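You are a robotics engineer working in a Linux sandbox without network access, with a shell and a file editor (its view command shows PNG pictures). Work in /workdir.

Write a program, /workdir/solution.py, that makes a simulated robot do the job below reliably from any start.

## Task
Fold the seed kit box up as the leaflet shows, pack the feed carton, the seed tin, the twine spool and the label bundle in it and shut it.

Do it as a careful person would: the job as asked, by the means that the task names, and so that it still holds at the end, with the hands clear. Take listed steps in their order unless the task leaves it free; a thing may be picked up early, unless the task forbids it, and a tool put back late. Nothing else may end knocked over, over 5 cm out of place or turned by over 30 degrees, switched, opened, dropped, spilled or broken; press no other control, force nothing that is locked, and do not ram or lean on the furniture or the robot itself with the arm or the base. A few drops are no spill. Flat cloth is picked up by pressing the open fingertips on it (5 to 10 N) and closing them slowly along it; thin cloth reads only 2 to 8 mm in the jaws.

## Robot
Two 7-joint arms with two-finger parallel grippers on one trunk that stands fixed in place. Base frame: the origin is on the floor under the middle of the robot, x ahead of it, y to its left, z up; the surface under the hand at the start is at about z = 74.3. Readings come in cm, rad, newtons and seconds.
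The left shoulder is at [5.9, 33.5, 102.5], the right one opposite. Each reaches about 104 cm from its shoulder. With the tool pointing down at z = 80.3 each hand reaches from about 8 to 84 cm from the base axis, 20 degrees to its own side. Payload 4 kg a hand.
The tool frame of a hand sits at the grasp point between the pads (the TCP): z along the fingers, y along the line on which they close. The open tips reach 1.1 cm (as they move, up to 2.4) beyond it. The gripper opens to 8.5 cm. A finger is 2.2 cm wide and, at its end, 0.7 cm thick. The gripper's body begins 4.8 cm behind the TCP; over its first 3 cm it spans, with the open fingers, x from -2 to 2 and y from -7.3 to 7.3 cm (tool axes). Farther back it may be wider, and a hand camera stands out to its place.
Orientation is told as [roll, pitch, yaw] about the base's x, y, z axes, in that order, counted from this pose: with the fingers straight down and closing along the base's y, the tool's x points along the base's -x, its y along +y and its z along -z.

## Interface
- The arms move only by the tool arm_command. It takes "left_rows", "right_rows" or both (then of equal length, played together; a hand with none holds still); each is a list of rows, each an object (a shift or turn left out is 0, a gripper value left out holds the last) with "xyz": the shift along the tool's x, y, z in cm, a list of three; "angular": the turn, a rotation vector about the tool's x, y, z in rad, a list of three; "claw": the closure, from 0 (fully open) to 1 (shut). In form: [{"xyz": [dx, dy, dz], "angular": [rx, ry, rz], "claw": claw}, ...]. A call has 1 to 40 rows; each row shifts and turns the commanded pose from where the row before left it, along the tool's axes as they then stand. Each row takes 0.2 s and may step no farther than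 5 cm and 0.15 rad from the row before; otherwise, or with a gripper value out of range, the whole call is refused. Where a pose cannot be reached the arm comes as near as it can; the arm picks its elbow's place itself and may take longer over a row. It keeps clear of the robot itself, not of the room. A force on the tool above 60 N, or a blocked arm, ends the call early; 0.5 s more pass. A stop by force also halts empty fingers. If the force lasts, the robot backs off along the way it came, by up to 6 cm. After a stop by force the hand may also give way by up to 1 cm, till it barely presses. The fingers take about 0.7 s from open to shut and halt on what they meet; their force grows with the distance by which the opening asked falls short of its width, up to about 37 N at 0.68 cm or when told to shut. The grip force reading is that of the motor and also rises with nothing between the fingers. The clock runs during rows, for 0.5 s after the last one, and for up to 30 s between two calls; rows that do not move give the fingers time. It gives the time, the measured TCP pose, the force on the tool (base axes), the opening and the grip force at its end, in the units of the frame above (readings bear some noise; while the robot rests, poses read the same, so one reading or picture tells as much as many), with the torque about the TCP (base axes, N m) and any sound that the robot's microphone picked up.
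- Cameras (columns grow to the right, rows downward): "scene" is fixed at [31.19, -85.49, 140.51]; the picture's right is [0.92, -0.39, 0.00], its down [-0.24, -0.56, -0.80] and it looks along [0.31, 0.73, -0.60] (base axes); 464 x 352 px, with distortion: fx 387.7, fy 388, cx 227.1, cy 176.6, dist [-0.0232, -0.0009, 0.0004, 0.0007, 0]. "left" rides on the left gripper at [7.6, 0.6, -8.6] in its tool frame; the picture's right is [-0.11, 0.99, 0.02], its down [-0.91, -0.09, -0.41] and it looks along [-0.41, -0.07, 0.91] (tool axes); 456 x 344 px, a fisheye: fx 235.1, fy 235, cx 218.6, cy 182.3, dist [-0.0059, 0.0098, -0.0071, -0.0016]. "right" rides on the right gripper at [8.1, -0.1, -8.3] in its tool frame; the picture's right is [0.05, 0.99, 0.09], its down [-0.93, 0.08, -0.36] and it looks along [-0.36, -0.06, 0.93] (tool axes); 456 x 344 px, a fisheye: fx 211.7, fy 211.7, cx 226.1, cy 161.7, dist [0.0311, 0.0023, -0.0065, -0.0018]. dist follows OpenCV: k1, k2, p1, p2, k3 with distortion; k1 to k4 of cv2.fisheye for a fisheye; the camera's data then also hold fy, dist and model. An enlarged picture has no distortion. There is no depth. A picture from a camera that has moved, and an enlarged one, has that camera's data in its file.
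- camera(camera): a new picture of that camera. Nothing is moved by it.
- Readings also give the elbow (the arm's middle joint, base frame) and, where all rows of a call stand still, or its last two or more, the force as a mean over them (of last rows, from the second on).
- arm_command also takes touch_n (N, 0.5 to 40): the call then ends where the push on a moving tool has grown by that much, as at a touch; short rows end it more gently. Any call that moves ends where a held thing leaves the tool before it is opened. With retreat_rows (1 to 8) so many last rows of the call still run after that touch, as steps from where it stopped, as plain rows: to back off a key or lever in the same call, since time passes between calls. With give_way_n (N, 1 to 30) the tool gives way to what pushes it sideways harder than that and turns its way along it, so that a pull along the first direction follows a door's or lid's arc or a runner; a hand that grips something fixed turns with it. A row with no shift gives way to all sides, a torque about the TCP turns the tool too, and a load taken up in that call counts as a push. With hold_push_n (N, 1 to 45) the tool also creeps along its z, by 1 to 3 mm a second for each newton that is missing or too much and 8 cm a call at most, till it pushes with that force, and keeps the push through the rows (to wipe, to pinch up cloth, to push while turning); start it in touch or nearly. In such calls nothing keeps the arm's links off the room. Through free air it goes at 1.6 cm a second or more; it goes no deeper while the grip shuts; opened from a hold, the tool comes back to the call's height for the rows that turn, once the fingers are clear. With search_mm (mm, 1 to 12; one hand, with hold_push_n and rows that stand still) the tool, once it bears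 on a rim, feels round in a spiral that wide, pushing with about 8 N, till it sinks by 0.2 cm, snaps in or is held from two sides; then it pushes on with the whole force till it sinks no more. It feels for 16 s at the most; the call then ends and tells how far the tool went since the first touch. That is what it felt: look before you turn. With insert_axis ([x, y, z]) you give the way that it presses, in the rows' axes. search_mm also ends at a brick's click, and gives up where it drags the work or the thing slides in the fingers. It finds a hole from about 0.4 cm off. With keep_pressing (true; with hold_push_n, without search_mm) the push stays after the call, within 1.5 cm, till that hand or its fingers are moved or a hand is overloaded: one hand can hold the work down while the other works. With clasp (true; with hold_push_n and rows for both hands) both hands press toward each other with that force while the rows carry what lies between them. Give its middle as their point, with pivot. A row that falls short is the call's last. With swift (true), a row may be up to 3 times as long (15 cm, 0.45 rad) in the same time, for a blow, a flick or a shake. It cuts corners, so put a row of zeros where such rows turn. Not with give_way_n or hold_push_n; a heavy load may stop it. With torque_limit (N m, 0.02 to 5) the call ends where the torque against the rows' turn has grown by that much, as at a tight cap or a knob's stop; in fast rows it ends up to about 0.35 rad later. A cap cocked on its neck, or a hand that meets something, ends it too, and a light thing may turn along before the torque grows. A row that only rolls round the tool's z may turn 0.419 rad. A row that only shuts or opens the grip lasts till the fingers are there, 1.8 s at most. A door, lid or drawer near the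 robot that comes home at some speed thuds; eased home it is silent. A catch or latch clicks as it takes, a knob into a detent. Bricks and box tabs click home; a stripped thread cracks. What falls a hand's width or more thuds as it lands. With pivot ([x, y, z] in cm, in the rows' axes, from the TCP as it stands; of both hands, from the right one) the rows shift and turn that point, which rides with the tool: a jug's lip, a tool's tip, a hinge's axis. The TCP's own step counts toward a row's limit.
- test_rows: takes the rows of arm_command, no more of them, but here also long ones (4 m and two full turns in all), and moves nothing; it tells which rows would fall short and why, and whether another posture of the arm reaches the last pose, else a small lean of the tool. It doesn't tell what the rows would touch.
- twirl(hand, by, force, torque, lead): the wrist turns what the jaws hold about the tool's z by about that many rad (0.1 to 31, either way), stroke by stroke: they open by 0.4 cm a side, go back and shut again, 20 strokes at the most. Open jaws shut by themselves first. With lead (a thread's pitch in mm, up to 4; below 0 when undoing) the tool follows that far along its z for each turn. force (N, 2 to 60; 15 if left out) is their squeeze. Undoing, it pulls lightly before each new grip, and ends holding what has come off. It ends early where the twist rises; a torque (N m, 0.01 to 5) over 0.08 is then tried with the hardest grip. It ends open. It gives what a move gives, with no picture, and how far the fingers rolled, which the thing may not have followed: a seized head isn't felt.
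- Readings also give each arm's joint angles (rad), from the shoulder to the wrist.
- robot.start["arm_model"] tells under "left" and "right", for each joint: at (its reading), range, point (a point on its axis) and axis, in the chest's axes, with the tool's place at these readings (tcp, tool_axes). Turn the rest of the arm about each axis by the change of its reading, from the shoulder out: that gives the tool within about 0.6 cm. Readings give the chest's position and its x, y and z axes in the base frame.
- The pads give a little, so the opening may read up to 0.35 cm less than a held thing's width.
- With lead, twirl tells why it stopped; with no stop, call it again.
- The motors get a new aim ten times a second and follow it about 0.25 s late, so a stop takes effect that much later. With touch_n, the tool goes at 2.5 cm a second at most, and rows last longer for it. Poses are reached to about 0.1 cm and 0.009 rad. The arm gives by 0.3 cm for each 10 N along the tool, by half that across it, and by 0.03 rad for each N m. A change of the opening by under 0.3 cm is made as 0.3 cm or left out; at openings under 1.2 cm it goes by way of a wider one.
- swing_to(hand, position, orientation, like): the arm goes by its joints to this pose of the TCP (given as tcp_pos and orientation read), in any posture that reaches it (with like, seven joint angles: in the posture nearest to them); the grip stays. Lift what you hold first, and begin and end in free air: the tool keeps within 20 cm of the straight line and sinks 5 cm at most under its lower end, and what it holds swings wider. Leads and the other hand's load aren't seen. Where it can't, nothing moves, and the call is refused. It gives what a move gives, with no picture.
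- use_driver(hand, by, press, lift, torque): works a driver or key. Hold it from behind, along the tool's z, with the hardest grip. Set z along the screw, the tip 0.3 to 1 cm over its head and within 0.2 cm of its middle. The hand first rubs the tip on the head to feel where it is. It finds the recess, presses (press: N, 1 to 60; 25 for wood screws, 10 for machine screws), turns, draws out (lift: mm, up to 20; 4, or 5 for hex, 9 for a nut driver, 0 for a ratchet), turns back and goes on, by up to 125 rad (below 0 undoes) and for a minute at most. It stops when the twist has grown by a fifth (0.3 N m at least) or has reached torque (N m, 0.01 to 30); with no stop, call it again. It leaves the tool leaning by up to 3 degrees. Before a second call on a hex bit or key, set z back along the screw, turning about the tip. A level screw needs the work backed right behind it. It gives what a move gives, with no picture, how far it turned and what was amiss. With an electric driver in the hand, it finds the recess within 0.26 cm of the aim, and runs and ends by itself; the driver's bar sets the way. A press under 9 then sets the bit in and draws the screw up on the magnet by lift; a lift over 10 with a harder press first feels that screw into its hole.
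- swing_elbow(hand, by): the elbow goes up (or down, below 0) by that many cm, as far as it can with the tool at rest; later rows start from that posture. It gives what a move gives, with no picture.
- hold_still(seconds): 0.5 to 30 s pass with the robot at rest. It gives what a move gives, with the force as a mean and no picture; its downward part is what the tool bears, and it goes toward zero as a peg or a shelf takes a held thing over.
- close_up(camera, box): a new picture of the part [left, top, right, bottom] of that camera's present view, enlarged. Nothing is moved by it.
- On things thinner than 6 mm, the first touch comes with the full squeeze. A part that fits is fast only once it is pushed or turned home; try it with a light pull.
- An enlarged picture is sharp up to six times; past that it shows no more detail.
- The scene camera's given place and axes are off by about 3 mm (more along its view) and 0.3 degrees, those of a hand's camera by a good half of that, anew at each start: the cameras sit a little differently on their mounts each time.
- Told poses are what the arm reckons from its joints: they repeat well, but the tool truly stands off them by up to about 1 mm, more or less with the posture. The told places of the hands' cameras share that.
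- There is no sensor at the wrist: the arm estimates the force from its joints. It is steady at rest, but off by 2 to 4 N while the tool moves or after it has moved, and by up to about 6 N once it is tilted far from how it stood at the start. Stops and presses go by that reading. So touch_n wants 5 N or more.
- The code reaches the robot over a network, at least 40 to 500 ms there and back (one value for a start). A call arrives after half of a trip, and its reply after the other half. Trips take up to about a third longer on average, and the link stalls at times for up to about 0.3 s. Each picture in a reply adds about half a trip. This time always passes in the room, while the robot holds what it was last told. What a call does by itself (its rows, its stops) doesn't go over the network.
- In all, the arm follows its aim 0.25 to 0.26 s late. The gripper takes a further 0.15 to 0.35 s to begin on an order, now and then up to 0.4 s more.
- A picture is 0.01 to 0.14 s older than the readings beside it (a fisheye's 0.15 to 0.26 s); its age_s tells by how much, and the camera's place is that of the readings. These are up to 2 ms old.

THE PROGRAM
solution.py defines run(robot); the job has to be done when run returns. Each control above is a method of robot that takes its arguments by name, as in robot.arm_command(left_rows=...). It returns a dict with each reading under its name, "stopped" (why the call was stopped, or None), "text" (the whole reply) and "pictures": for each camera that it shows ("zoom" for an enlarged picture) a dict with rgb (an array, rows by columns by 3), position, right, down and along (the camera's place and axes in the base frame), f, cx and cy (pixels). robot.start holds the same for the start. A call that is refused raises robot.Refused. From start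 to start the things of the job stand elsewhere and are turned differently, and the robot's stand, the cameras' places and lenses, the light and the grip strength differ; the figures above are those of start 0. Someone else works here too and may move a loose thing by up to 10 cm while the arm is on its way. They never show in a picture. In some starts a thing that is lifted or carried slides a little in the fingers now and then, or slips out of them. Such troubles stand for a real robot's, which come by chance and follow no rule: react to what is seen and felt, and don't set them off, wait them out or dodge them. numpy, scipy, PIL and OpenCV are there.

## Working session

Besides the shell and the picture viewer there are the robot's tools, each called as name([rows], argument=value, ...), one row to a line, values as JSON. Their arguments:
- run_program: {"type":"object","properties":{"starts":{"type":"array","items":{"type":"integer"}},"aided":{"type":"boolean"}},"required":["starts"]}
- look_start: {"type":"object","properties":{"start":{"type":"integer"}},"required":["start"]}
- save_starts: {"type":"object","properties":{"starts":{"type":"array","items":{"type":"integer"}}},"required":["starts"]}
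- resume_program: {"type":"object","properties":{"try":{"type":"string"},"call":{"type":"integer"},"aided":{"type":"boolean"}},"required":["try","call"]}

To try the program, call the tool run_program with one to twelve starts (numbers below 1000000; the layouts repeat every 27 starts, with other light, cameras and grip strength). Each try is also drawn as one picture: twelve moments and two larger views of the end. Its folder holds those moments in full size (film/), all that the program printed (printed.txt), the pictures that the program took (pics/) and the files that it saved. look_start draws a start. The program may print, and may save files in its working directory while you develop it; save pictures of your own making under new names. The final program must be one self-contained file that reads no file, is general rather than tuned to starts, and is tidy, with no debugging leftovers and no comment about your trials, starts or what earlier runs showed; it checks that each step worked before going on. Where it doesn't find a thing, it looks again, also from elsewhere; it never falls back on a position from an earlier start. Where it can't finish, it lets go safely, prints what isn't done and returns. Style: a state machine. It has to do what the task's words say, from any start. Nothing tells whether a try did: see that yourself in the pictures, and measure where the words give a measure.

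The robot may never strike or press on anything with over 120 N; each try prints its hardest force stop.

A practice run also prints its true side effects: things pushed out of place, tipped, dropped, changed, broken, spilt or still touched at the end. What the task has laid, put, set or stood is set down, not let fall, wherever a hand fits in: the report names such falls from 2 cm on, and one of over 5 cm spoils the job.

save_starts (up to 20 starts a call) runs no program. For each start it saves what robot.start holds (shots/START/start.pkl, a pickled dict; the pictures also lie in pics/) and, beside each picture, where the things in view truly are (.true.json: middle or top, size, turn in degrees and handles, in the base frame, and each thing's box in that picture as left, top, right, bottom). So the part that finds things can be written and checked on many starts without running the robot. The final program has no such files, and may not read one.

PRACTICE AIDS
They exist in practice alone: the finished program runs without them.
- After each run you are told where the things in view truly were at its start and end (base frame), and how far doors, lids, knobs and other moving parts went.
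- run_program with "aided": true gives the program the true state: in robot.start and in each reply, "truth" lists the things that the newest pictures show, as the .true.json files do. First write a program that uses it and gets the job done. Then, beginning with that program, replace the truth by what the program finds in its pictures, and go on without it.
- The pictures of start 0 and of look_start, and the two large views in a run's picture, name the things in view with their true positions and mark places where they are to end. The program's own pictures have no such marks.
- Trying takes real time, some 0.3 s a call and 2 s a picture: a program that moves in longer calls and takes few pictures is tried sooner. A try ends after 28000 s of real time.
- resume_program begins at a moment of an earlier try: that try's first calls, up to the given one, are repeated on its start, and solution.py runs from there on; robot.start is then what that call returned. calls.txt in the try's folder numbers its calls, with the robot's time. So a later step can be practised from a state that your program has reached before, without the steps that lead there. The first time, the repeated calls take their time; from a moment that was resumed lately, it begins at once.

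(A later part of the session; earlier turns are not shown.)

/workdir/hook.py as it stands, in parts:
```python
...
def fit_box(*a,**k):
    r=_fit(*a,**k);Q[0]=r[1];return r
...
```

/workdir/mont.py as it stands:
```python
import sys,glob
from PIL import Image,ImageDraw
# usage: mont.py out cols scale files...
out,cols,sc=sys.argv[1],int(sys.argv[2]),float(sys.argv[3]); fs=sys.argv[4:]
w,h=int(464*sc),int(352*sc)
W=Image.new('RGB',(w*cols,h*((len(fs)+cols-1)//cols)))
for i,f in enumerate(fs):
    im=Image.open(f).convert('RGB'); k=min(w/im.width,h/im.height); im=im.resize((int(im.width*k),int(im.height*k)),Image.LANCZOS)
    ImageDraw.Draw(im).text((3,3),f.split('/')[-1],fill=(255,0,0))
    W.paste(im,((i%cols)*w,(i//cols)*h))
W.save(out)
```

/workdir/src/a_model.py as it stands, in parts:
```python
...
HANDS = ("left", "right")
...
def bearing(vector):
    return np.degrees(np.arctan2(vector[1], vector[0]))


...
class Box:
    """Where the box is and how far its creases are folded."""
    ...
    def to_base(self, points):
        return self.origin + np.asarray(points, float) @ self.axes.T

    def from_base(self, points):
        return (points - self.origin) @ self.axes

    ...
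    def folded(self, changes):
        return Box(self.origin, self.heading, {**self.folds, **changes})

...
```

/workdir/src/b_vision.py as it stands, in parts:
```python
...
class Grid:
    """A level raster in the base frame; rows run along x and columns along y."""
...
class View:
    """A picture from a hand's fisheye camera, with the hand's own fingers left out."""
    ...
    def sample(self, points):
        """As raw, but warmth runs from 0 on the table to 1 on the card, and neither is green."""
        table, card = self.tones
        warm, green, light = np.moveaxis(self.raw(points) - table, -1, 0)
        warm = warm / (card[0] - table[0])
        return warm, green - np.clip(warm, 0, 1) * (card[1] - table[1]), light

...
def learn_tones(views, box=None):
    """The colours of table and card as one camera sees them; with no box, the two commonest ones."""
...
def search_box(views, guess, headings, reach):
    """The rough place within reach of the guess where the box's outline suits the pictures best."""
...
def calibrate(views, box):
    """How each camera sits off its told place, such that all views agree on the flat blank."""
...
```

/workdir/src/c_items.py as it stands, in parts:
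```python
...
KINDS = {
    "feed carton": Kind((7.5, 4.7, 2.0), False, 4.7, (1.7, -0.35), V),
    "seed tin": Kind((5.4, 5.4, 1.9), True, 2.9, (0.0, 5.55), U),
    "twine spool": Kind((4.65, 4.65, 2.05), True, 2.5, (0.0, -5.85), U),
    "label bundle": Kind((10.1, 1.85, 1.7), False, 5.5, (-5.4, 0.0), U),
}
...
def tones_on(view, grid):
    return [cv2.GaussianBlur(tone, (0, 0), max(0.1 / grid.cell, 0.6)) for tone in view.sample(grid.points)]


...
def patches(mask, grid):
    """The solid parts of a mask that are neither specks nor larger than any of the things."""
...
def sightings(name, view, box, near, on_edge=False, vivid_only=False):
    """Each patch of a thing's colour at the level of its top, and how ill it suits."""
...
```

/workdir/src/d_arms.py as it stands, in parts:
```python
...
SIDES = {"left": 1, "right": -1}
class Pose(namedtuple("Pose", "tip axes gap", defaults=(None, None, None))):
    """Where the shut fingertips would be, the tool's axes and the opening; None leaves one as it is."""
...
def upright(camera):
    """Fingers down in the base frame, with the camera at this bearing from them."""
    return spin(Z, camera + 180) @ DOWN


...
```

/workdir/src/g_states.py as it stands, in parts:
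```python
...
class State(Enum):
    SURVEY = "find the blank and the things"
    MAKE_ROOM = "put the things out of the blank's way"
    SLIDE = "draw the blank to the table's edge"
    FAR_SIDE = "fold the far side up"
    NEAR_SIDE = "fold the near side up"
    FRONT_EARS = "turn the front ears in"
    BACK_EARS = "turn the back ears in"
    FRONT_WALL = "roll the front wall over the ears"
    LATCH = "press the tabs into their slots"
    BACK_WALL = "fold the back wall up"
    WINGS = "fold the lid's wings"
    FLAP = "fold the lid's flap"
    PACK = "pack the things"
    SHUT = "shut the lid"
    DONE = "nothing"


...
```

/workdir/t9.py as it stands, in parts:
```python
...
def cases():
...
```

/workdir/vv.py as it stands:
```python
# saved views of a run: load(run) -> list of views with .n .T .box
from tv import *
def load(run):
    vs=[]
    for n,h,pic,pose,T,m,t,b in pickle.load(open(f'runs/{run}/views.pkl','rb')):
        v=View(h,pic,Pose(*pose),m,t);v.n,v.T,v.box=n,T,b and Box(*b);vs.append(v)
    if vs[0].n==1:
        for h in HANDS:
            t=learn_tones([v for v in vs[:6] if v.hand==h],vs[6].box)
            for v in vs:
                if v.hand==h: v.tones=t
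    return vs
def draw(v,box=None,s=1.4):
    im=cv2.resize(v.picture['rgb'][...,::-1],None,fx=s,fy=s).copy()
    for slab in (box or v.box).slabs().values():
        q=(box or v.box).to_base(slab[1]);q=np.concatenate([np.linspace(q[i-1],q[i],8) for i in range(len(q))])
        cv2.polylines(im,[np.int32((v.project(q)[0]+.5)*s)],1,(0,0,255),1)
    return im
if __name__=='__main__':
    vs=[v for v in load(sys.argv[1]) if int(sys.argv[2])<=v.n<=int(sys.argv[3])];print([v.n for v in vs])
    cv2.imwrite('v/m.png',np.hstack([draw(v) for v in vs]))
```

```bash
cd /workdir; F=""; for s in 4057 4593 4865 5138 5412 5683 5954 6227 6499 6772 7046; do F="$F $(ls runs/071_start$s/pics/*.png | tail -5 | head -3 | tr '\n' ' ')"; done; python3 mont.py v/m.png 6 0.72 $F; ls runs/071_start4322/pics/*.png | wc -l; ls runs/071_start4322/pics | grep png | sed -n '35,70p' | tr '\n' ' '; cat un.py; cat t13.py; cat probe.py
```

```text
107
277_right.png 282_right.png 285_right.png 295_right.png 299_left.png 300_right.png 305_left.png 307_left.png 316_left.png 320_left.png 321_right.png 326_left.png 328_left.png 337_left.png 340_left.png 344_left.png 345_right.png 347_left.png 348_right.png 350_left.png 353_left.png 364_left.png 365_right.png 371_left.png 374_left.png 375_right.png 377_left.png 378_right.png 380_left.png 383_left.png 386_left.png 387_right.png 389_left.png 390_right.png 392_left.png 404_left.png # views from the pictures of an unaided run, with mounts/tones of a logged run on the same start
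from vv import *
import json
def pic_view(run,name,ref):
    j=json.load(open(f'runs/{run}/pics/{name}.json'));h=name[4:]
    r=[v for v in ref if v.hand==h][-1]
    p={**r.picture,**{k:np.array(j[k]) for k in ('position','right','down','along')},'rgb':cv2.imread(f'runs/{run}/pics/{name}.png')[...,::-1]}
    F=lambda q:np.array([q[k] for k in ('right','down','along')]).T
    R=F(p)@F(r.picture).T
    return View(h,p,Pose(p['position']+R@(r.pose.tip-r.picture['position']),R@r.pose.axes,8.5),ref.mounts[h],r.tones)
class Ref(list): pass
def ref_of(run):
    ref=Ref(load(run));ref.mounts=list(pickle.load(open(f'runs/{run}/states.pkl','rb')).values())[-1]['mounts'];return ref
from t9 import *
from un import *
import warnings;warnings.simplefilter('ignore')
ref=ref_of('066_start2987');box=ref[8].box
for n,near in (('079_right',(47,-36.2)),('089_right',(40.2,-39.4))):
    print(find_item('label bundle',[pic_view('065_start2987',n,ref)],box,np.array(near)))
R={};fp=tot=0
for run,v,n,low,aim in cases():
    t=v.T[n];c=np.array(t['centre'])
    if (abs(v.box.from_base(c)[:2])<9).all() or t['tilt']>10: continue
    f=[s for s in sightings(n,v,v.box,aim,vivid_only=True) if s.misfit<.45]
    if not f: R.setdefault((n,low),[]).append((np.nan,)*4)
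    else:
        s=min(f,key=lambda s:s.misfit);e=np.linalg.norm(s.foot[:2]-c[:2]);a=0 if n[:2] in('se','tw') else abs(wrap(2*(s.across-t['yaw']-90))/2)
        R.setdefault((n,low),[]).append((e,a,s.width-t['size'][1],s.misfit))
    for o in KINDS:
        if o==n: continue
        tot+=1
        for s in sightings(o,v,v.box,aim,vivid_only=True):
            if s.misfit<.45 and np.linalg.norm(s.foot[:2]-v.T[o]['centre'][:2])>2.5: fp+=1;print('false',run,v.n,o,low,s.foot,round(s.misfit,2))
for k,r in sorted(R.items()): r=np.array(r);print(k,len(r),'none',np.isnan(r[:,0]).sum(),'mean',np.nanmean(r,0),'max',np.nanmax(r,0),'minw',np.nanmin(r[:,2]).round(2))
print(fp,tot)
def run(robot):
    s=robot.start
    for h in ('left','right'): print(h,s[h+'_tcp_pos'],s[h+'_contact_force'],s[h+'_grip_width'],s[h+'_grasp_force'])
    print(s.get('stopped'),[l[:200] for l in s['text'].split('\n') if not l.startswith(('time_s','left','right','chest'))])
    r=robot.camera(camera='scene')
    print(*[f"{t['name'][13:]} {t.get('now',(t.get('centre'),t.get('yaw'),t.get('tilt')))};" for t in r['truth'] if t['name'].startswith('seed kit')])
    robot.camera(camera='left');robot.camera(camera='right')
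```

View /workdir/v/m.png

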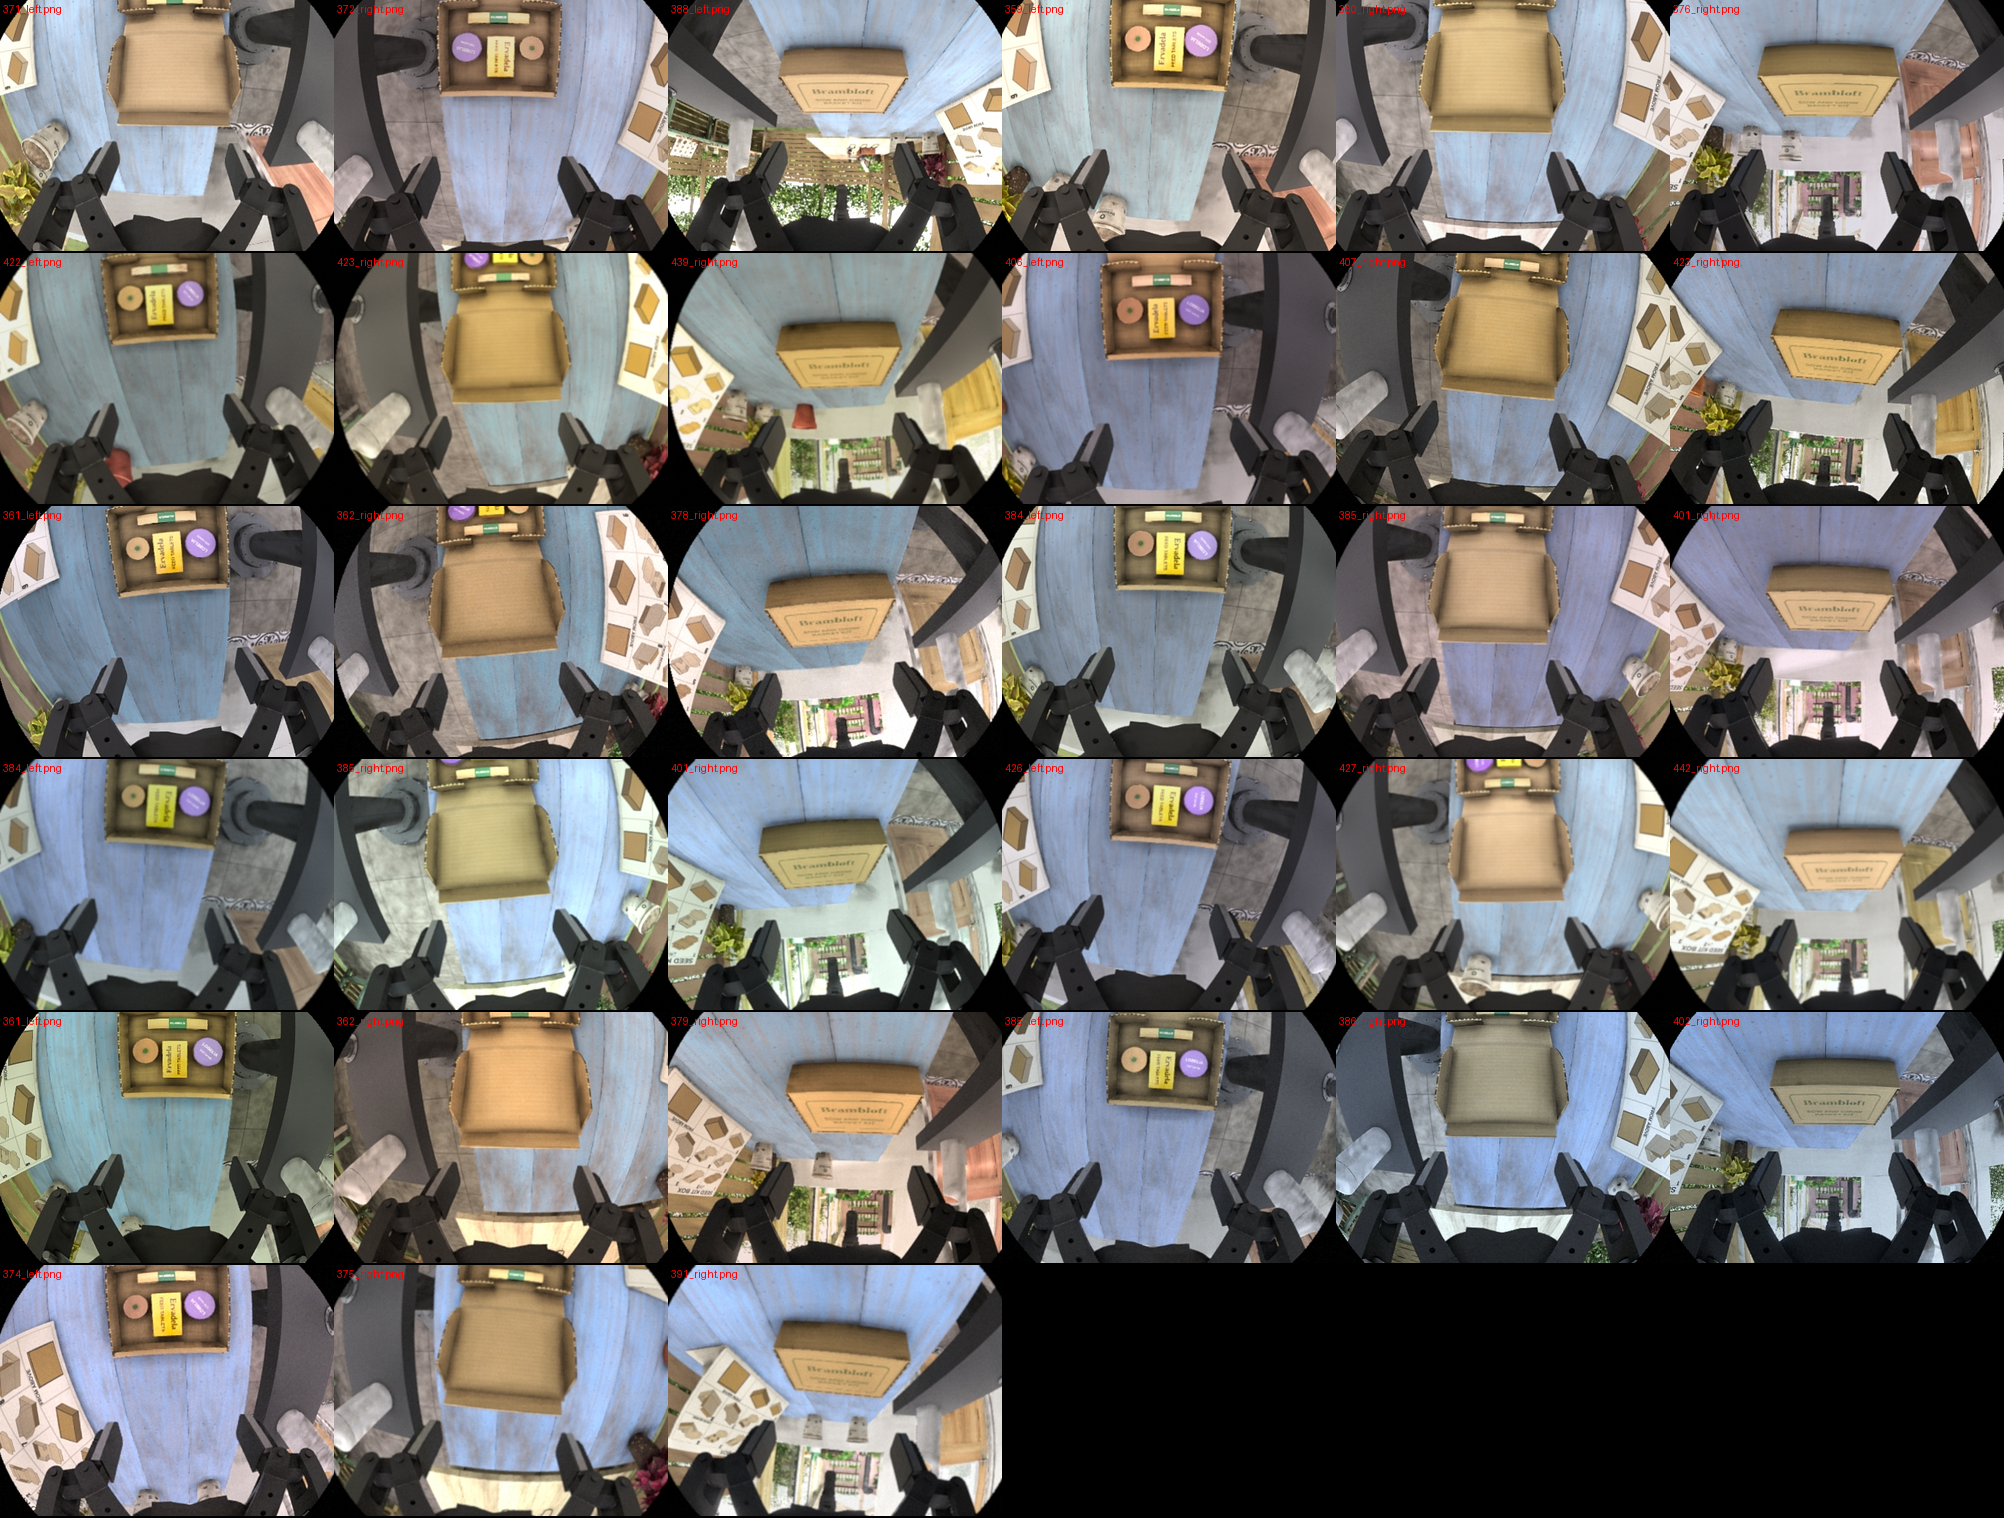

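```bash
cd /workdir && P=runs/071_start4322/pics; python3 mont.py v/m.png 4 1.0 $P/326_left.png $P/337_left.png $P/340_left.png $P/344_left.png $P/347_left.png $P/350_left.png $P/353_left.png $P/364_left.png $P/371_left.png $P/380_left.png $P/383_left.png $P/392_left.png; grep -n camera runs/071_start4322/calls.txt | sed -n '44,56p' | cut -c1-120; cat t9.py; cat vv.py
```

```text
280:280 735.5 s camera
289:289 757.4 s camera
292:292 761.4 s camera
295:295 766.7 s camera
296:296 766.9 s camera
298:298 769.6 s camera
299:299 769.8 s camera
301:301 773.6 s camera
304:304 777.8 s camera
315:315 799.3 s camera
316:316 799.5 s camera
321:321 807.6 s camera
324:324 812.8 s camera
# close-view accuracy of find_item over all runs (cached in v/close.pkl)
from vv import *
import os
np.set_printoptions(precision=2,suppress=True)
def cases():
    out=[]
    for r in sorted(glob.glob('runs/0[4-9]*_start*/views.pkl')):
        run=r.split('/')[1]
        if int(run[:3])<49: continue
        try: vs=load(run)
        except Exception as e: continue
        for v in vs:
            if v.box is None or v.pose.tip[2]-v.box.origin[2]>15: continue
            ns=[n for n in KINDS if n in v.T and 'centre' in v.T[n]]
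            if not ns: continue
            low=v.pose.tip[2]-v.box.origin[2]<9
            aim=v.pose.tip[:2]+((0,0) if low else (6,0))
            n=min(ns,key=lambda n:np.linalg.norm(np.array(v.T[n]['centre'][:2])-aim))
            out.append((run,v,n,low,aim))
    return out
if __name__=='__main__':
    R={}
    for run,v,n,low,aim in cases():
        t=v.T[n];c=np.array(t['centre']);inb=(abs(v.box.from_base(c)[:2])<9).all()
        s=find_item(n,[v],v.box,aim)
        if s is None: print('none',run,v.n,n,low,inb,t['tilt']);continue
        e=np.linalg.norm(s.foot[:2]-c[:2]);a=0 if n[:2] in('se','tw') else abs(wrap(2*(s.across-t['yaw']-90))/2);w=s.width-t['size'][1]
        R.setdefault((n,'low' if low else 'box' if inb else 'hov'),[]).append((e,a,w,s.misfit))
        if e>.6 or a>6 or s.on_edge: print(run,v.n,n,low,inb,np.array([e,a,w,s.misfit]))
    for k,r in sorted(R.items()): r=np.array(r);print(k,len(r),'mean',r.mean(0),'max',r.max(0),'minw',r[:,2].min().round(2))
# saved views of a run: load(run) -> list of views with .n .T .box
from tv import *
def load(run):
    vs=[]
    for n,h,pic,pose,T,m,t,b in pickle.load(open(f'runs/{run}/views.pkl','rb')):
        v=View(h,pic,Pose(*pose),m,t);v.n,v.T,v.box=n,T,b and Box(*b);vs.append(v)
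    if vs[0].n==1:
        for h in HANDS:
            t=learn_tones([v for v in vs[:6] if v.hand==h],vs[6].box)
            for v in vs:
                if v.hand==h: v.tones=t
    return vs
def draw(v,box=None,s=1.4):
    im=cv2.resize(v.picture['rgb'][...,::-1],None,fx=s,fy=s).copy()
    for slab in (box or v.box).slabs().values():
        q=(box or v.box).to_base(slab[1]);q=np.concatenate([np.linspace(q[i-1],q[i],8) for i in range(len(q))])
        cv2.polylines(im,[np.int32((v.project(q)[0]+.5)*s)],1,(0,0,255),1)
    return im
if __name__=='__main__':
    vs=[v for v in load(sys.argv[1]) if int(sys.argv[2])<=v.n<=int(sys.argv[3])];print([v.n for v in vs])
    cv2.imwrite('v/m.png',np.hstack([draw(v) for v in vs]))
```

View /workdir/v/m.png

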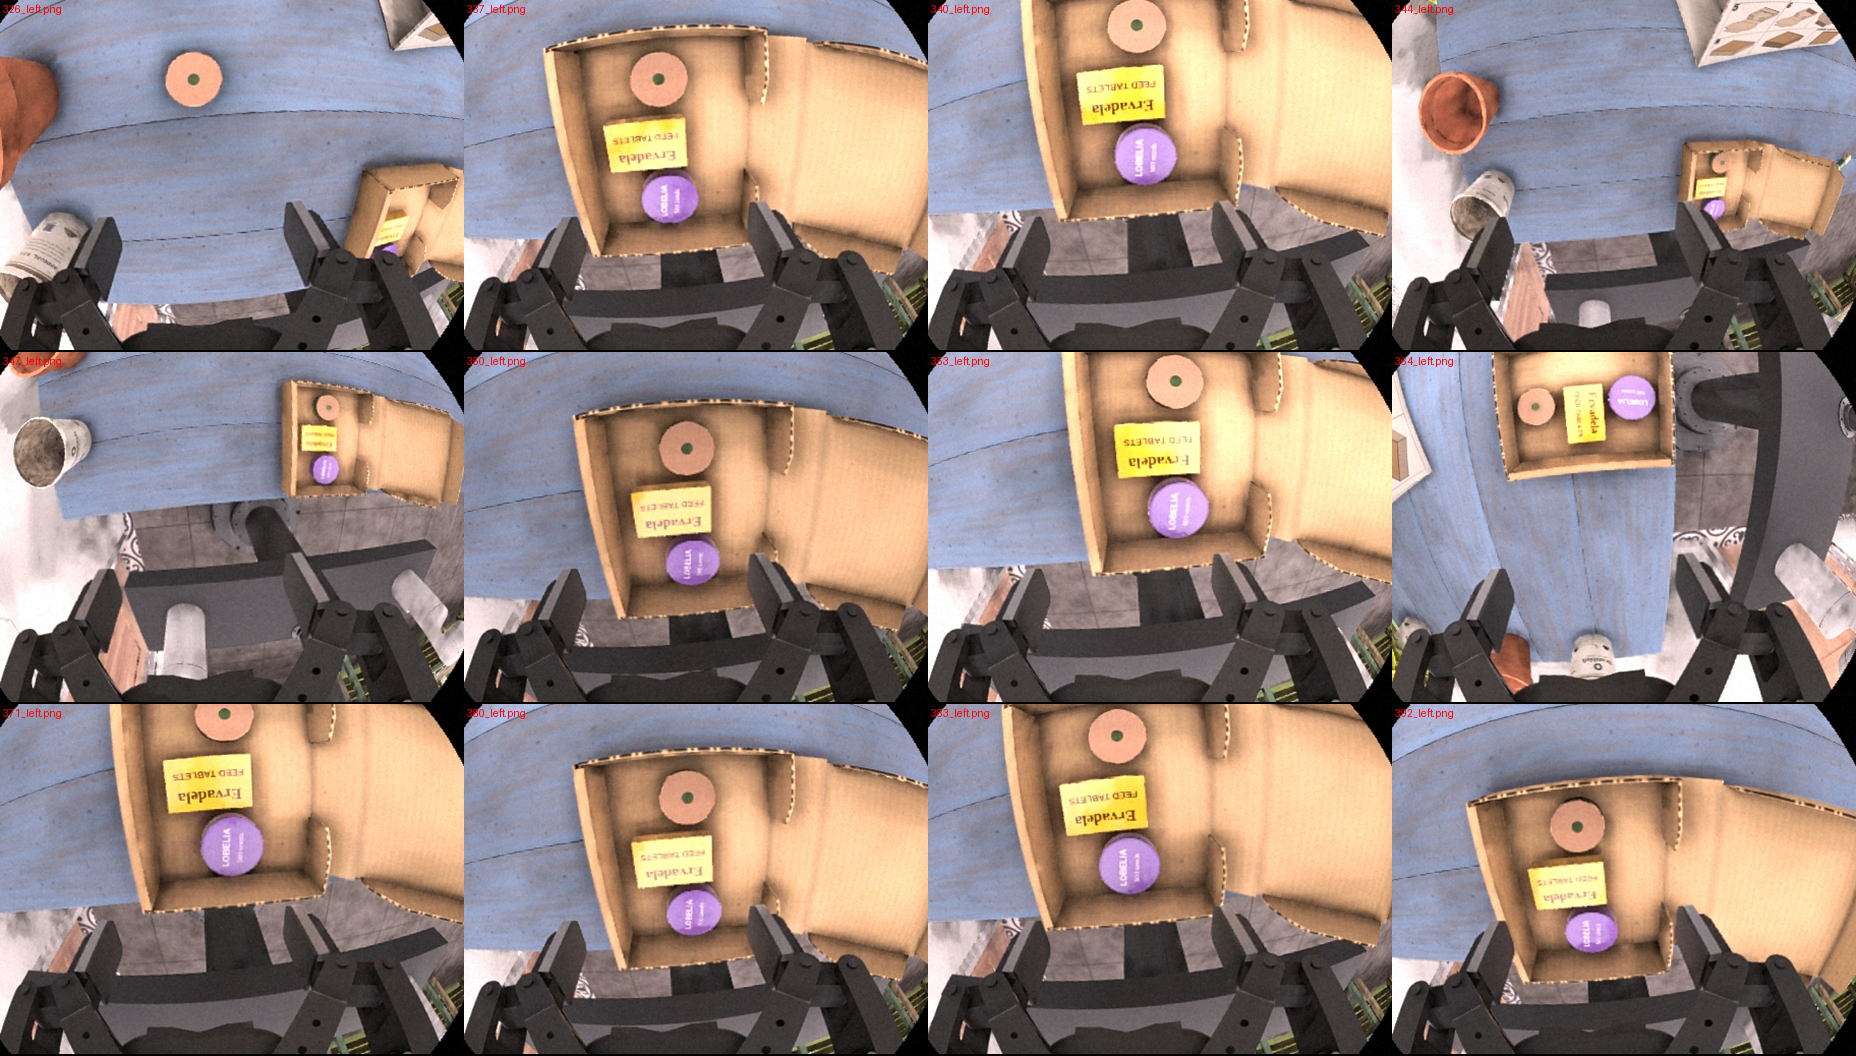

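```bash
cd /workdir && ls runs/071_start4322 runs/071_start4322/pics | head -30; cat runs/071_start4322/pics/337_left.json; head -20 runs/071_start4322/calls.txt; cat tv.py | head -30
```

```text
runs/071_start4322:
calls.txt
film
film.png
pics
printed.txt
solution.py

runs/071_start4322/pics:
000_left.json
000_left.png
000_right.json
000_right.png
000_scene.json
000_scene.png
001_left.json
001_left.png
002_right.json
002_right.png
008_left.json
008_left.png
009_right.json
009_right.png
011_left.json
011_left.png
012_right.json
012_right.png
018_left.json
018_left.png
019_right.json
{"position": [54.04, 2.61, 96.59], "right": [-0.0542, -0.9957, 0.0761], "down": [-0.8825, 0.0834, 0.4627], "along": [-0.4671, -0.0421, -0.8832], "f": 244.4, "cx": 216.2, "cy": 176.1, "fy": 244.3, "dist": [-0.0213, 0.0103, -0.0081, -0.0019], "model": "fisheye", "age_s": 0.259}1 0.1 s camera
2 0.2 s camera
3 8.9 s swing_to
4 16.6 s swing_to
5 18.0 s arm_command
6 18.2 s camera
7 18.3 s camera
8 21.0 s arm_command
9 21.1 s camera
10 21.3 s camera
11 26.2 s arm_command
12 29.9 s arm_command
13 32.5 s arm_command
14 32.6 s camera
15 32.8 s camera
16 38.4 s arm_command
17 38.5 s camera
18 41.6 s arm_command
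19 41.7 s camera
20 44.8 s arm_command
import pickle,json,glob,time,sys
for f in sorted(glob.glob('src/[a-d]_*.py')): exec(open(f).read())
np.set_printoptions(precision=2,suppress=True,linewidth=200)
NAMES=('feed carton','seed tin','twine spool','label bundle')
def truth(s):
    T={}
    for f in glob.glob(f'shots/{s}/pics/*.true.json'):
        for t in json.load(open(f))['things']: T[t['name']]=t
    return T
def shot_views(s):
    st=pickle.load(open(f'shots/{s}/start.pkl','rb'));a=Arms(type('R',(),{'start':st}))
    vs=[View(h,st['pictures'][h],a.measured(h),np.zeros(6),None) for h in HANDS]
    for v in vs: v.tones=learn_tones([v],true_box(truth(s)))
    return vs
def run_views(d):
    vs=[]
    for tag,h,pic,pose,T in pickle.load(open(d+'/views.pkl','rb')):
        v=View(h,pic,Pose(*pose),np.zeros(6),None);v.tag,v.T=tag,T;vs.append(v)
    for h in HANDS:
        t=learn_tones([v for v in vs[:6] if v.hand==h],true_box(truth(int(d.split("start")[1])%27)))
        for v in vs:
            if v.hand==h: v.tones=t
    return vs
def true_box(T):
    t=T['seed kit box'];c=np.array(t['centre']);a=t['yaw']-90
    for k in ('lid flap','lid'):
        q=T.get('seed kit box '+k)
        if q and np.hypot(*(c-q['pivot'])[:2])>12: a=bearing(c-q['pivot']);break
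    return Box((c[0],c[1],t['foot_top_z'][0]),a%360,{})
```

```bash
cd /workdir && cat > ul.py <<'E'
# replays the survey of an unaided run offline; replay(run) -> close views with .box, cached in v/ul_RUN.pkl
from vv import *
import os,warnings;warnings.simplefilter('ignore')
FOLDS={("side",-1):89,("side",1):89,("front ear",-1):90,("front ear",1):90,("back ear",-1):90,("back ear",1):90,'front':90,'top':90,'inner':90,'back':37,('wing',-1):89,('wing',1):89,'flap':58}
LIDP={"back","lid","flap",("wing",-1),("wing",1)}
def pics(run):
    out=[]
    for f in sorted(glob.glob(f'runs/{run}/pics/*.png')):
        n=os.path.basename(f)[:-4]
        if n[:3]=='000': continue
        j=json.load(open(f[:-4]+'.json'));p={k:np.array(v) if k in('position','right','down','along') else v for k,v in j.items()};p['rgb']=cv2.imread(f)[...,::-1]
        out.append((n,n[4:],p))
    F=lambda q:np.array([q[k] for k in ('right','down','along')]).T
    ref={h:(p,Pose(np.array([42,24*SIDES[h],106.]),upright(0),8.5)) for n,h,p in out[2:4]}
    res=[]
    for n,h,p in out:
        r,pose=ref[h];R=F(p)@F(r).T
        res.append((n,h,p,Pose(p['position']+R@(pose.tip-r['position']),R@pose.axes,8.5)))
    return res
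def replay(run):
    P=pics(run);c=f'v/ul_{run}.pkl'
    if not os.path.exists(c):
        views=[View(h,p,pose,np.zeros(6),None) for n,h,p,pose in P[:8]]
        for f in (0,1): learn_tones(views[f:6:2])
        rough=search_box(views[2:6],Box((54,0,74),90,{}),range(0,360,4),22)
        tones={h:learn_tones(views[f:6:2],rough) for f,h in enumerate(HANDS)}
        for v in views: v.tones=tones[v.hand]
        box=fit_box(views[:6],rough,free_height=True)[0];box.origin[2]=views[6].pose.tip[2]-22
        mounts=calibrate(views,box);box=fit_box(views[-2:],box)[0];z=box.origin[2]
        looks={}
        for i in range(8,len(P)-1):
            a,b=P[i][3],P[i+1][3]
            if P[i][1]=='left' and P[i+1][1]=='right' and abs(abs(a.tip[2]-b.tip[2])-2)<.4 and abs(np.linalg.norm((a.tip-b.tip)[:2])-31)<.6:
                fr,bk=(a,b) if a.tip[2]<b.tip[2] else (b,a);d=(fr.tip-bk.tip)/31
                looks[i]=Box((*(fr.tip-9*d)[:2],z),bearing(d),{})
        boxes={}
        for i in range(8,len(P)):
            if P[i][3].tip[2]-z<15:
                before=[k for k in looks if k<i]
                if len(before)>=11:
                    k=before[-1]
                    if not looks[k].folds:
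                        looks[k]=fit_box([View(h,p,pose,mounts[h],tones[h]) for n,h,p,pose in P[k:k+2]],looks[k].folded(FOLDS),LIDP)[0]
                    b=looks[k]
                else: b=box
                boxes[i]=(b.origin,b.heading,b.folds)
        pickle.dump((tones,mounts,boxes),open(c,'wb'))
    tones,mounts,boxes=pickle.load(open(c,'rb'));vs=[]
    for i,(n,h,p,pose) in enumerate(P):
        v=View(h,p,pose,mounts[h],tones[h]);v.n=n;v.box=Box(*boxes[i]) if i in boxes else None;vs.append(v)
    return vs
RUNS=[r.split('/')[1] for k in ('061','062','065','071') for r in sorted(glob.glob(f'runs/{k}_start*'))]
def job(r): return r,sum(v.box is not None for v in replay(r))
if __name__=='__main__':
    from multiprocessing import Pool
    print(Pool(os.cpu_count()).map(job,RUNS))
E
nproc; time python3 ul.py
```

```text
2
[('061_start20', 15), ('061_start21', 18), ('061_start22', 14), ('061_start23', 16), ('061_start24', 18), ('061_start25', 17), ('061_start26', 19), ('062_start110', 16), ('062_start115', 16), ('062_start121', 17), ('062_start127', 24), ('062_start5003', 21), ('062_start77777', 18), ('065_start1084', 17), ('065_start1355', 14), ('065_start1626', 14), ('065_start1897', 4), ('065_start2169', 12), ('065_start2442', 16), ('065_start270', 14), ('065_start2713', 14), ('065_start2987', 35), ('065_start3259', 14), ('065_start544', 14), ('065_start813', 14), ('071_start4057', 16), ('071_start4322', 30), ('071_start4593', 14), ('071_start4865', 20), ('071_start5138', 21), ('071_start5412', 14), ('071_start5683', 17), ('071_start5954', 14), ('071_start6227', 23), ('071_start6499', 14), ('071_start6772', 17), ('071_start7046', 16)]
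real	1m1.138s
user	1m50.084s
sys	0m2.421s
```

```bash
cd /workdir && cat > t14.py <<'E'
from ul import *
vs={v.n:v for v in replay('071_start4322')};ims=[]
for n in ('337_left','350_left','380_left','392_left','340_left'):
    v=vs[n];aim=v.pose.tip[:2]+(6,0);print(n,aim,v.box.origin)
    for m in ({},{'on_edge':True},{'vivid_only':True}):
        for s in sightings('twine spool',v,v.box,aim,**m): print('  ',m,round(s.misfit,2),v.box.from_base(s.foot))
    g=Grid((*v.box.origin[:2],v.box.origin[2]+2.05),(12,12),.08);w,gr,l=tones_on(v,g)
    for p in patches(gr>.09,g): print('   patch',v.box.from_base(g.points[p].mean(0)),round(np.sqrt(p.sum()*4/np.pi)*.08,2),'w g l',w[p].mean().round(2),gr[p].mean().round(2),l[p].mean().round(2))
    ims.append(np.vstack([np.nan_to_num(a).clip(0,255) for a in (w*160,gr*500+128,l*100+128)]))
cv2.imwrite('v/m.png',np.hstack(ims))
E
python3 t14.py
```

```text
337_left [52.6   3.15] [46.65  3.11 73.82]
   {} 0.66 [-0.09 -5.94  0.  ]
   {'on_edge': True} 0.4 [ 1.53 -1.52 -0.  ]
   {'vivid_only': True} 0.66 [-0.09 -5.94  0.  ]
   patch [ 1.82 -0.66  2.05] 5.42 w g l 1.94 0.18 0.37
   patch [-0.08 -5.96  2.05] 0.68 w g l 0.82 0.18 -0.45
350_left [54.3   5.46] [46.65  3.11 73.82]
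   {} 0.35 [ 4.55 -1.95  0.  ]
   {} 0.66 [-0.05 -5.97  0.  ]
   {'vivid_only': True} 0.35 [ 4.55 -1.95  0.  ]
   {'vivid_only': True} 0.66 [-0.05 -5.97  0.  ]
   patch [ 4.56 -1.93  2.05] 1.26 w g l 2.11 0.16 0.21
   patch [-0.04 -6.    2.05] 0.68 w g l 0.83 0.18 -0.56
380_left [54.1   5.51] [46.64  3.11 73.82]
   {} 0.44 [ 4.36 -1.91  0.  ]
   {} 0.29 [ 0.01 -2.02  0.  ]
   {} 0.66 [-0.08 -5.99  0.  ]
   {'vivid_only': True} 0.44 [ 4.36 -1.91  0.  ]
   {'vivid_only': True} 0.29 [ 0.01 -2.02  0.  ]
   {'vivid_only': True} 0.66 [-0.08 -5.99  0.  ]
   patch [ 4.36 -1.91  2.05] 1.39 w g l 1.75 0.13 0.35
   patch [-0.02 -2.04  2.05] 0.85 w g l 1.35 0.09 0.44
   patch [-0.06 -6.    2.05] 0.69 w g l 0.82 0.17 -0.49
392_left [56.35  2.13] [46.64  3.11 73.82]
   {} 0.64 [-0.02 -5.99  0.  ]
   {'on_edge': True} 0.22 [ 3.52 -1.92 -0.  ]
   {'vivid_only': True} 0.64 [-0.02 -5.99  0.  ]
   patch [-1.52  0.86  2.05] 1.55 w g l 1.63 0.14 0.41
   patch [ 4.28 -0.55  2.05] 2.87 w g l 1.74 0.14 0.36
   patch [-0.04 -5.96  2.05] 0.63 w g l 0.83 0.16 -0.58
340_left [48.2   4.61] [46.65  3.11 73.82]
   {} 0.62 [-0.04 -6.03  0.  ]
   {'on_edge': True} 0.46 [ 1.19 -0.39 -0.  ]
   {'vivid_only': True} 0.62 [-0.04 -6.03  0.  ]
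   patch [1.25 0.01 2.05] 6.17 w g l 2.54 0.31 0.3
   patch [-0.06 -6.    2.05] 0.69 w g l 0.82 0.18 -0.26[ WARN:0@1.466] global loadsave.cpp:1063 imwrite_ Unsupported depth image for selected encoder is fallbacked to CV_8U.
```

View /workdir/v/m.png

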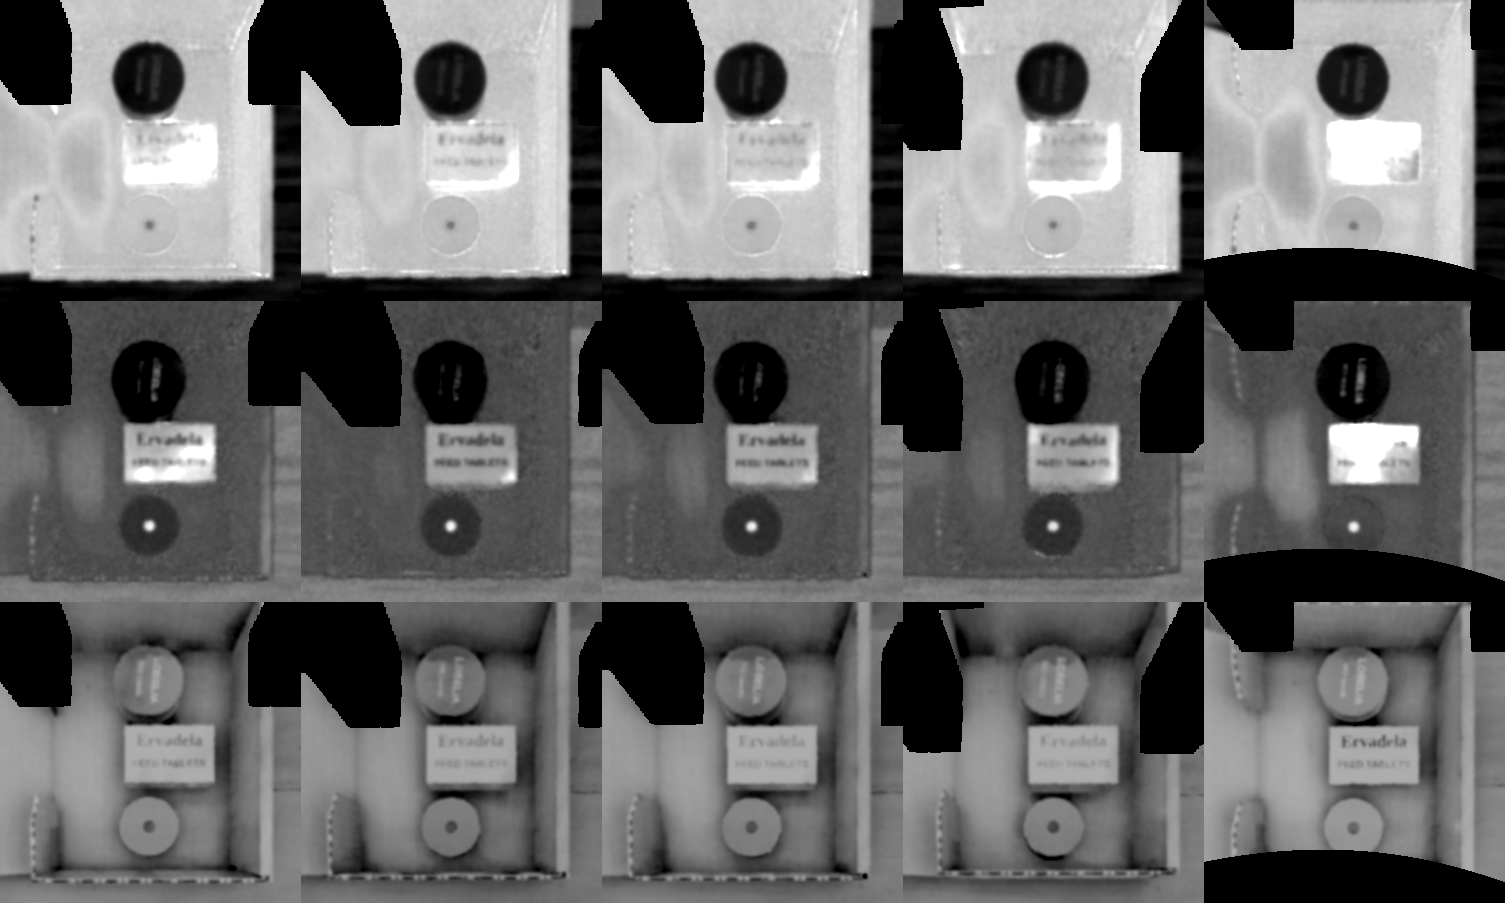

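```bash
cd /workdir && cat > t15.py <<'E'
# margins of in-box sightings over unaided + logged runs
from ul import *
import t9
def inbox():
    out=[]
    for r in RUNS:
        for v in replay(r):
            if v.box is None or not v.box.folds or v.pose.tip[2]-v.box.origin[2]<9: continue
            aim=v.pose.tip+(6,0,0);b=v.box.from_base(aim)[:2]
            for n,k in KINDS.items():
                if np.linalg.norm(b-k.place)<(.6 if r!='071_start4322' or n!='twine spool' else 4.5) and not (r=='071_start4322' and n!='twine spool' and v.n>'33'): out.append((r,v,n,aim[:2],v.box.to_base((*k.place,0))[:2]))
    for r,v,n,low,aim in t9.cases():
        c=np.array(v.T[n]['centre'])
        if not low and v.box.folds and (abs(v.box.from_base(c)[:2])<9).all() and v.T[n]['tilt']<10: out.append((r,v,n,aim,c[:2]))
    return out
if __name__=='__main__':
    R={}
    for r,v,n,aim,c in inbox():
        S=list(sightings(n,v,v.box,aim));E=list(sightings(n,v,v.box,aim,on_edge=True))
        d=lambda s:np.linalg.norm(s.foot[:2]-c)
        t=min([s for s in S if d(s)<1.5],key=lambda s:s.misfit,default=None);f=min([s.misfit for s in S if d(s)>=1.5]+[2]);fe=min([s.misfit for s in E if d(s)>=1.5]+[2])
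        g=Grid((*v.box.origin[:2],v.box.origin[2]+2),(9,8),.1);tint=np.nanmedian(tones_on(v,g)[1])
        w=[np.nanmedian(x) for x in v.sample(Grid((*(t.foot[:2] if t else c),v.box.origin[2]+2),(.15,.15),.05).points)]
        row=(t.misfit if t else 2,d(t) if t else 0,t.width if t else np.nan,f,fe,tint,*w);R.setdefault(n,[]).append(row)
        if row[0]>.28 or f<.45 or fe<.45: print(r,v.n,n,np.array(row))
    print('misfit err width false false_edge tint warm green light')
    for n,r in R.items(): print(n,len(r));print(np.nanpercentile(r,[0,10,50,90,100],axis=0))
E
time python3 t15.py
```

```text
061_start22 335_right twine spool [ 0.14  0.01  4.85  2.    0.41 -0.02  0.75  0.32 -0.63]
062_start115 346_left twine spool [ 0.05  0.11  4.85  2.    0.24  0.01  0.47  0.38 -0.46]
062_start77777 356_right twine spool [ 0.22  0.21  4.85  2.    0.1  -0.    0.62  0.3  -0.25]
065_start1084 334_left twine spool [ 0.46  0.1   4.85  2.    0.42 -0.04  0.73  0.35 -0.48]
065_start1626 388_left twine spool [ 0.36  0.03  4.85  2.    2.    0.01  0.68  0.37 -0.29]
065_start3259 358_left twine spool [ 0.3   0.2   4.85  2.    0.39 -0.01  0.64  0.34 -0.53]
071_start4057 347_left twine spool [ 0.2   0.07  4.85  2.    0.41 -0.01  0.65  0.28 -0.72]
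071_start4322 316_left seed tin [ 0.34  0.09  6.11  2.    2.   -0.1   0.01 -0.46 -0.44]
071_start4322 337_left twine spool [ 0.66  0.13  4.85  2.    0.4  -0.1   0.71  0.24 -0.47]
071_start4322 350_left twine spool [ 0.66  0.13  4.85  0.35  2.   -0.1   0.73  0.25 -0.56]
071_start4322 380_left twine spool [ 0.66  0.16  4.85  0.29  2.   -0.1   0.73  0.24 -0.51]
071_start4322 383_left twine spool [ 0.62  0.18  4.85  2.    0.46 -0.1   0.72  0.22 -0.4 ]
071_start4322 392_left twine spool [ 0.64  0.15  4.85  2.    0.22 -0.1   0.74  0.21 -0.6 ]
071_start4322 419_left twine spool [ 0.6   0.13  4.85  2.    0.29 -0.1   0.74  0.25 -0.53]
071_start4322 422_left twine spool [ 0.62  0.19  4.85  2.    0.48 -0.1   0.71  0.24 -0.44]
071_start4322 432_left twine spool [ 0.66  0.14  4.85  0.25  2.   -0.1   0.74  0.25 -0.47]
071_start4322 465_left twine spool [ 0.64  0.2   4.85  2.    0.45 -0.1   0.74  0.24 -0.37]
071_start4322 497_right twine spool [ 0.4   0.1   4.85  0.09  0.28 -0.03  0.61  0.37 -0.46]
071_start4322 504_right twine spool [ 0.41  0.08  4.85  0.37  0.42 -0.03  0.61  0.36 -0.37]
071_start4593 335_left twine spool [ 0.44  0.08  4.85  2.    0.35 -0.    0.55  0.25 -0.77]
071_start5138 356_left twine spool [ 0.09  0.02  4.85  2.    0.44  0.01  0.69  0.42 -0.6 ]
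071_start6499 336_left twine spool [ 0.04  0.2   4.85  2.    0.43  0.01  0.65  0.4  -0.42]
071_start6772 361_right twine spool [ 0.03  0.1   4.85  2.    0.41  0.    0.58  0.33 -0.47]
051_start9 267 twine spool [ 0.09  0.08  4.85  2.    0.39  0.01  0.52  0.31 -0.31]
052_start42 271 twine spool [ 0.07  0.02  4.85  2.    0.45  0.01  0.49  0.41 -0.42]
052_start45 300 twine spool [ 0.02  0.05  4.85  2.    0.42  0.    0.54  0.39 -0.62]
054_start35 332 twine spool [ 0.18  0.11  4.85  2.    0.42 -0.    0.42  0.38 -0.37]
055_start35 340 twine spool [ 0.18  0.05  4.85  2.    0.42 -0.    0.43  0.38 -0.4 ]
055_start35 351 twine spool [ 0.19  0.04  4.85  2.    0.42 -0.    0.4   0.38 -0.27]
058_start18 283 twine spool [ 0.04  0.06  4.85  2.    0.39 -0.02  0.59  0.28 -0.65]
058_start46 326 twine spool [ 0.04  0.12  4.85  2.    0.43  0.01  0.55  0.33 -0.62]
059_start34 298 twine spool [ 0.25  0.02  4.85  2.    0.36  0.01  0.67  0.36 -0.53]
059_start46 286 twine spool [ 0.05  0.08  4.85  2.    0.43  0.01  0.56  0.33 -0.66]
063_start34 299 twine spool [ 0.2   0.04  4.85  2.    0.31  0.01  0.65  0.36 -0.45]
misfit err width false false_edge tint warm green light
feed carton 78
[[ 0.03  0.01  4.73  1.01  1.25 -0.05  1.59  0.12  0.12]
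 [ 0.03  0.06  4.93  2.    2.   -0.01  1.97  0.27  0.16]
 [ 0.08  0.13  5.2   2.    2.    0.    2.64  0.44  0.29]
 [ 0.13  0.36  5.46  2.    2.    0.01  3.49  0.67  0.52]
 [ 0.16  0.92  5.69  2.    2.    0.03  4.62  1.36  0.58]]
seed tin 78
[[ 0.02  0.    5.27  2.    1.21 -0.1  -0.21 -0.63 -0.66]
 [ 0.04  0.06  5.41  2.    2.   -0.02 -0.11 -0.58 -0.61]
 [ 0.11  0.11  5.73  2.    2.   -0.   -0.02 -0.47 -0.4 ]
 [ 0.18  0.23  6.01  2.    2.    0.01  0.08 -0.42 -0.18]
 [ 0.34  0.43  6.19  2.    2.    0.02  0.21 -0.33  0.06]]
twine spool 85
[[ 0.02  0.01  4.85  0.09  0.1  -0.1   0.39  0.21 -0.85]
 [ 0.03  0.03  4.85  2.    0.39 -0.08  0.48  0.25 -0.72]
 [ 0.11  0.11  4.85  2.    2.   -0.    0.63  0.33 -0.48]
 [ 0.55  0.2   4.85  2.    2.    0.01  0.74  0.4  -0.3 ]
 [ 0.66  0.29  4.85  2.    2.    0.01  1.02  0.44 -0.18]]
label bundle 73
[[ 0.    0.01  2.05  1.68  1.68 -0.06  0.22 -0.06  0.03]
 [ 0.03  0.05  2.05  2.    2.   -0.02  0.26  0.02  0.18]
 [ 0.04  0.1   2.05  2.    2.   -0.    0.33  0.05  0.33]
 [ 0.07  0.22  2.05  2.    2.    0.01  0.39  0.09  0.45]
 [ 0.11  0.28  2.05  2.    2.    0.02  0.46  0.32  0.6 ]]
real	0m36.724s
user	0m34.656s
sys	0m2.545s
```

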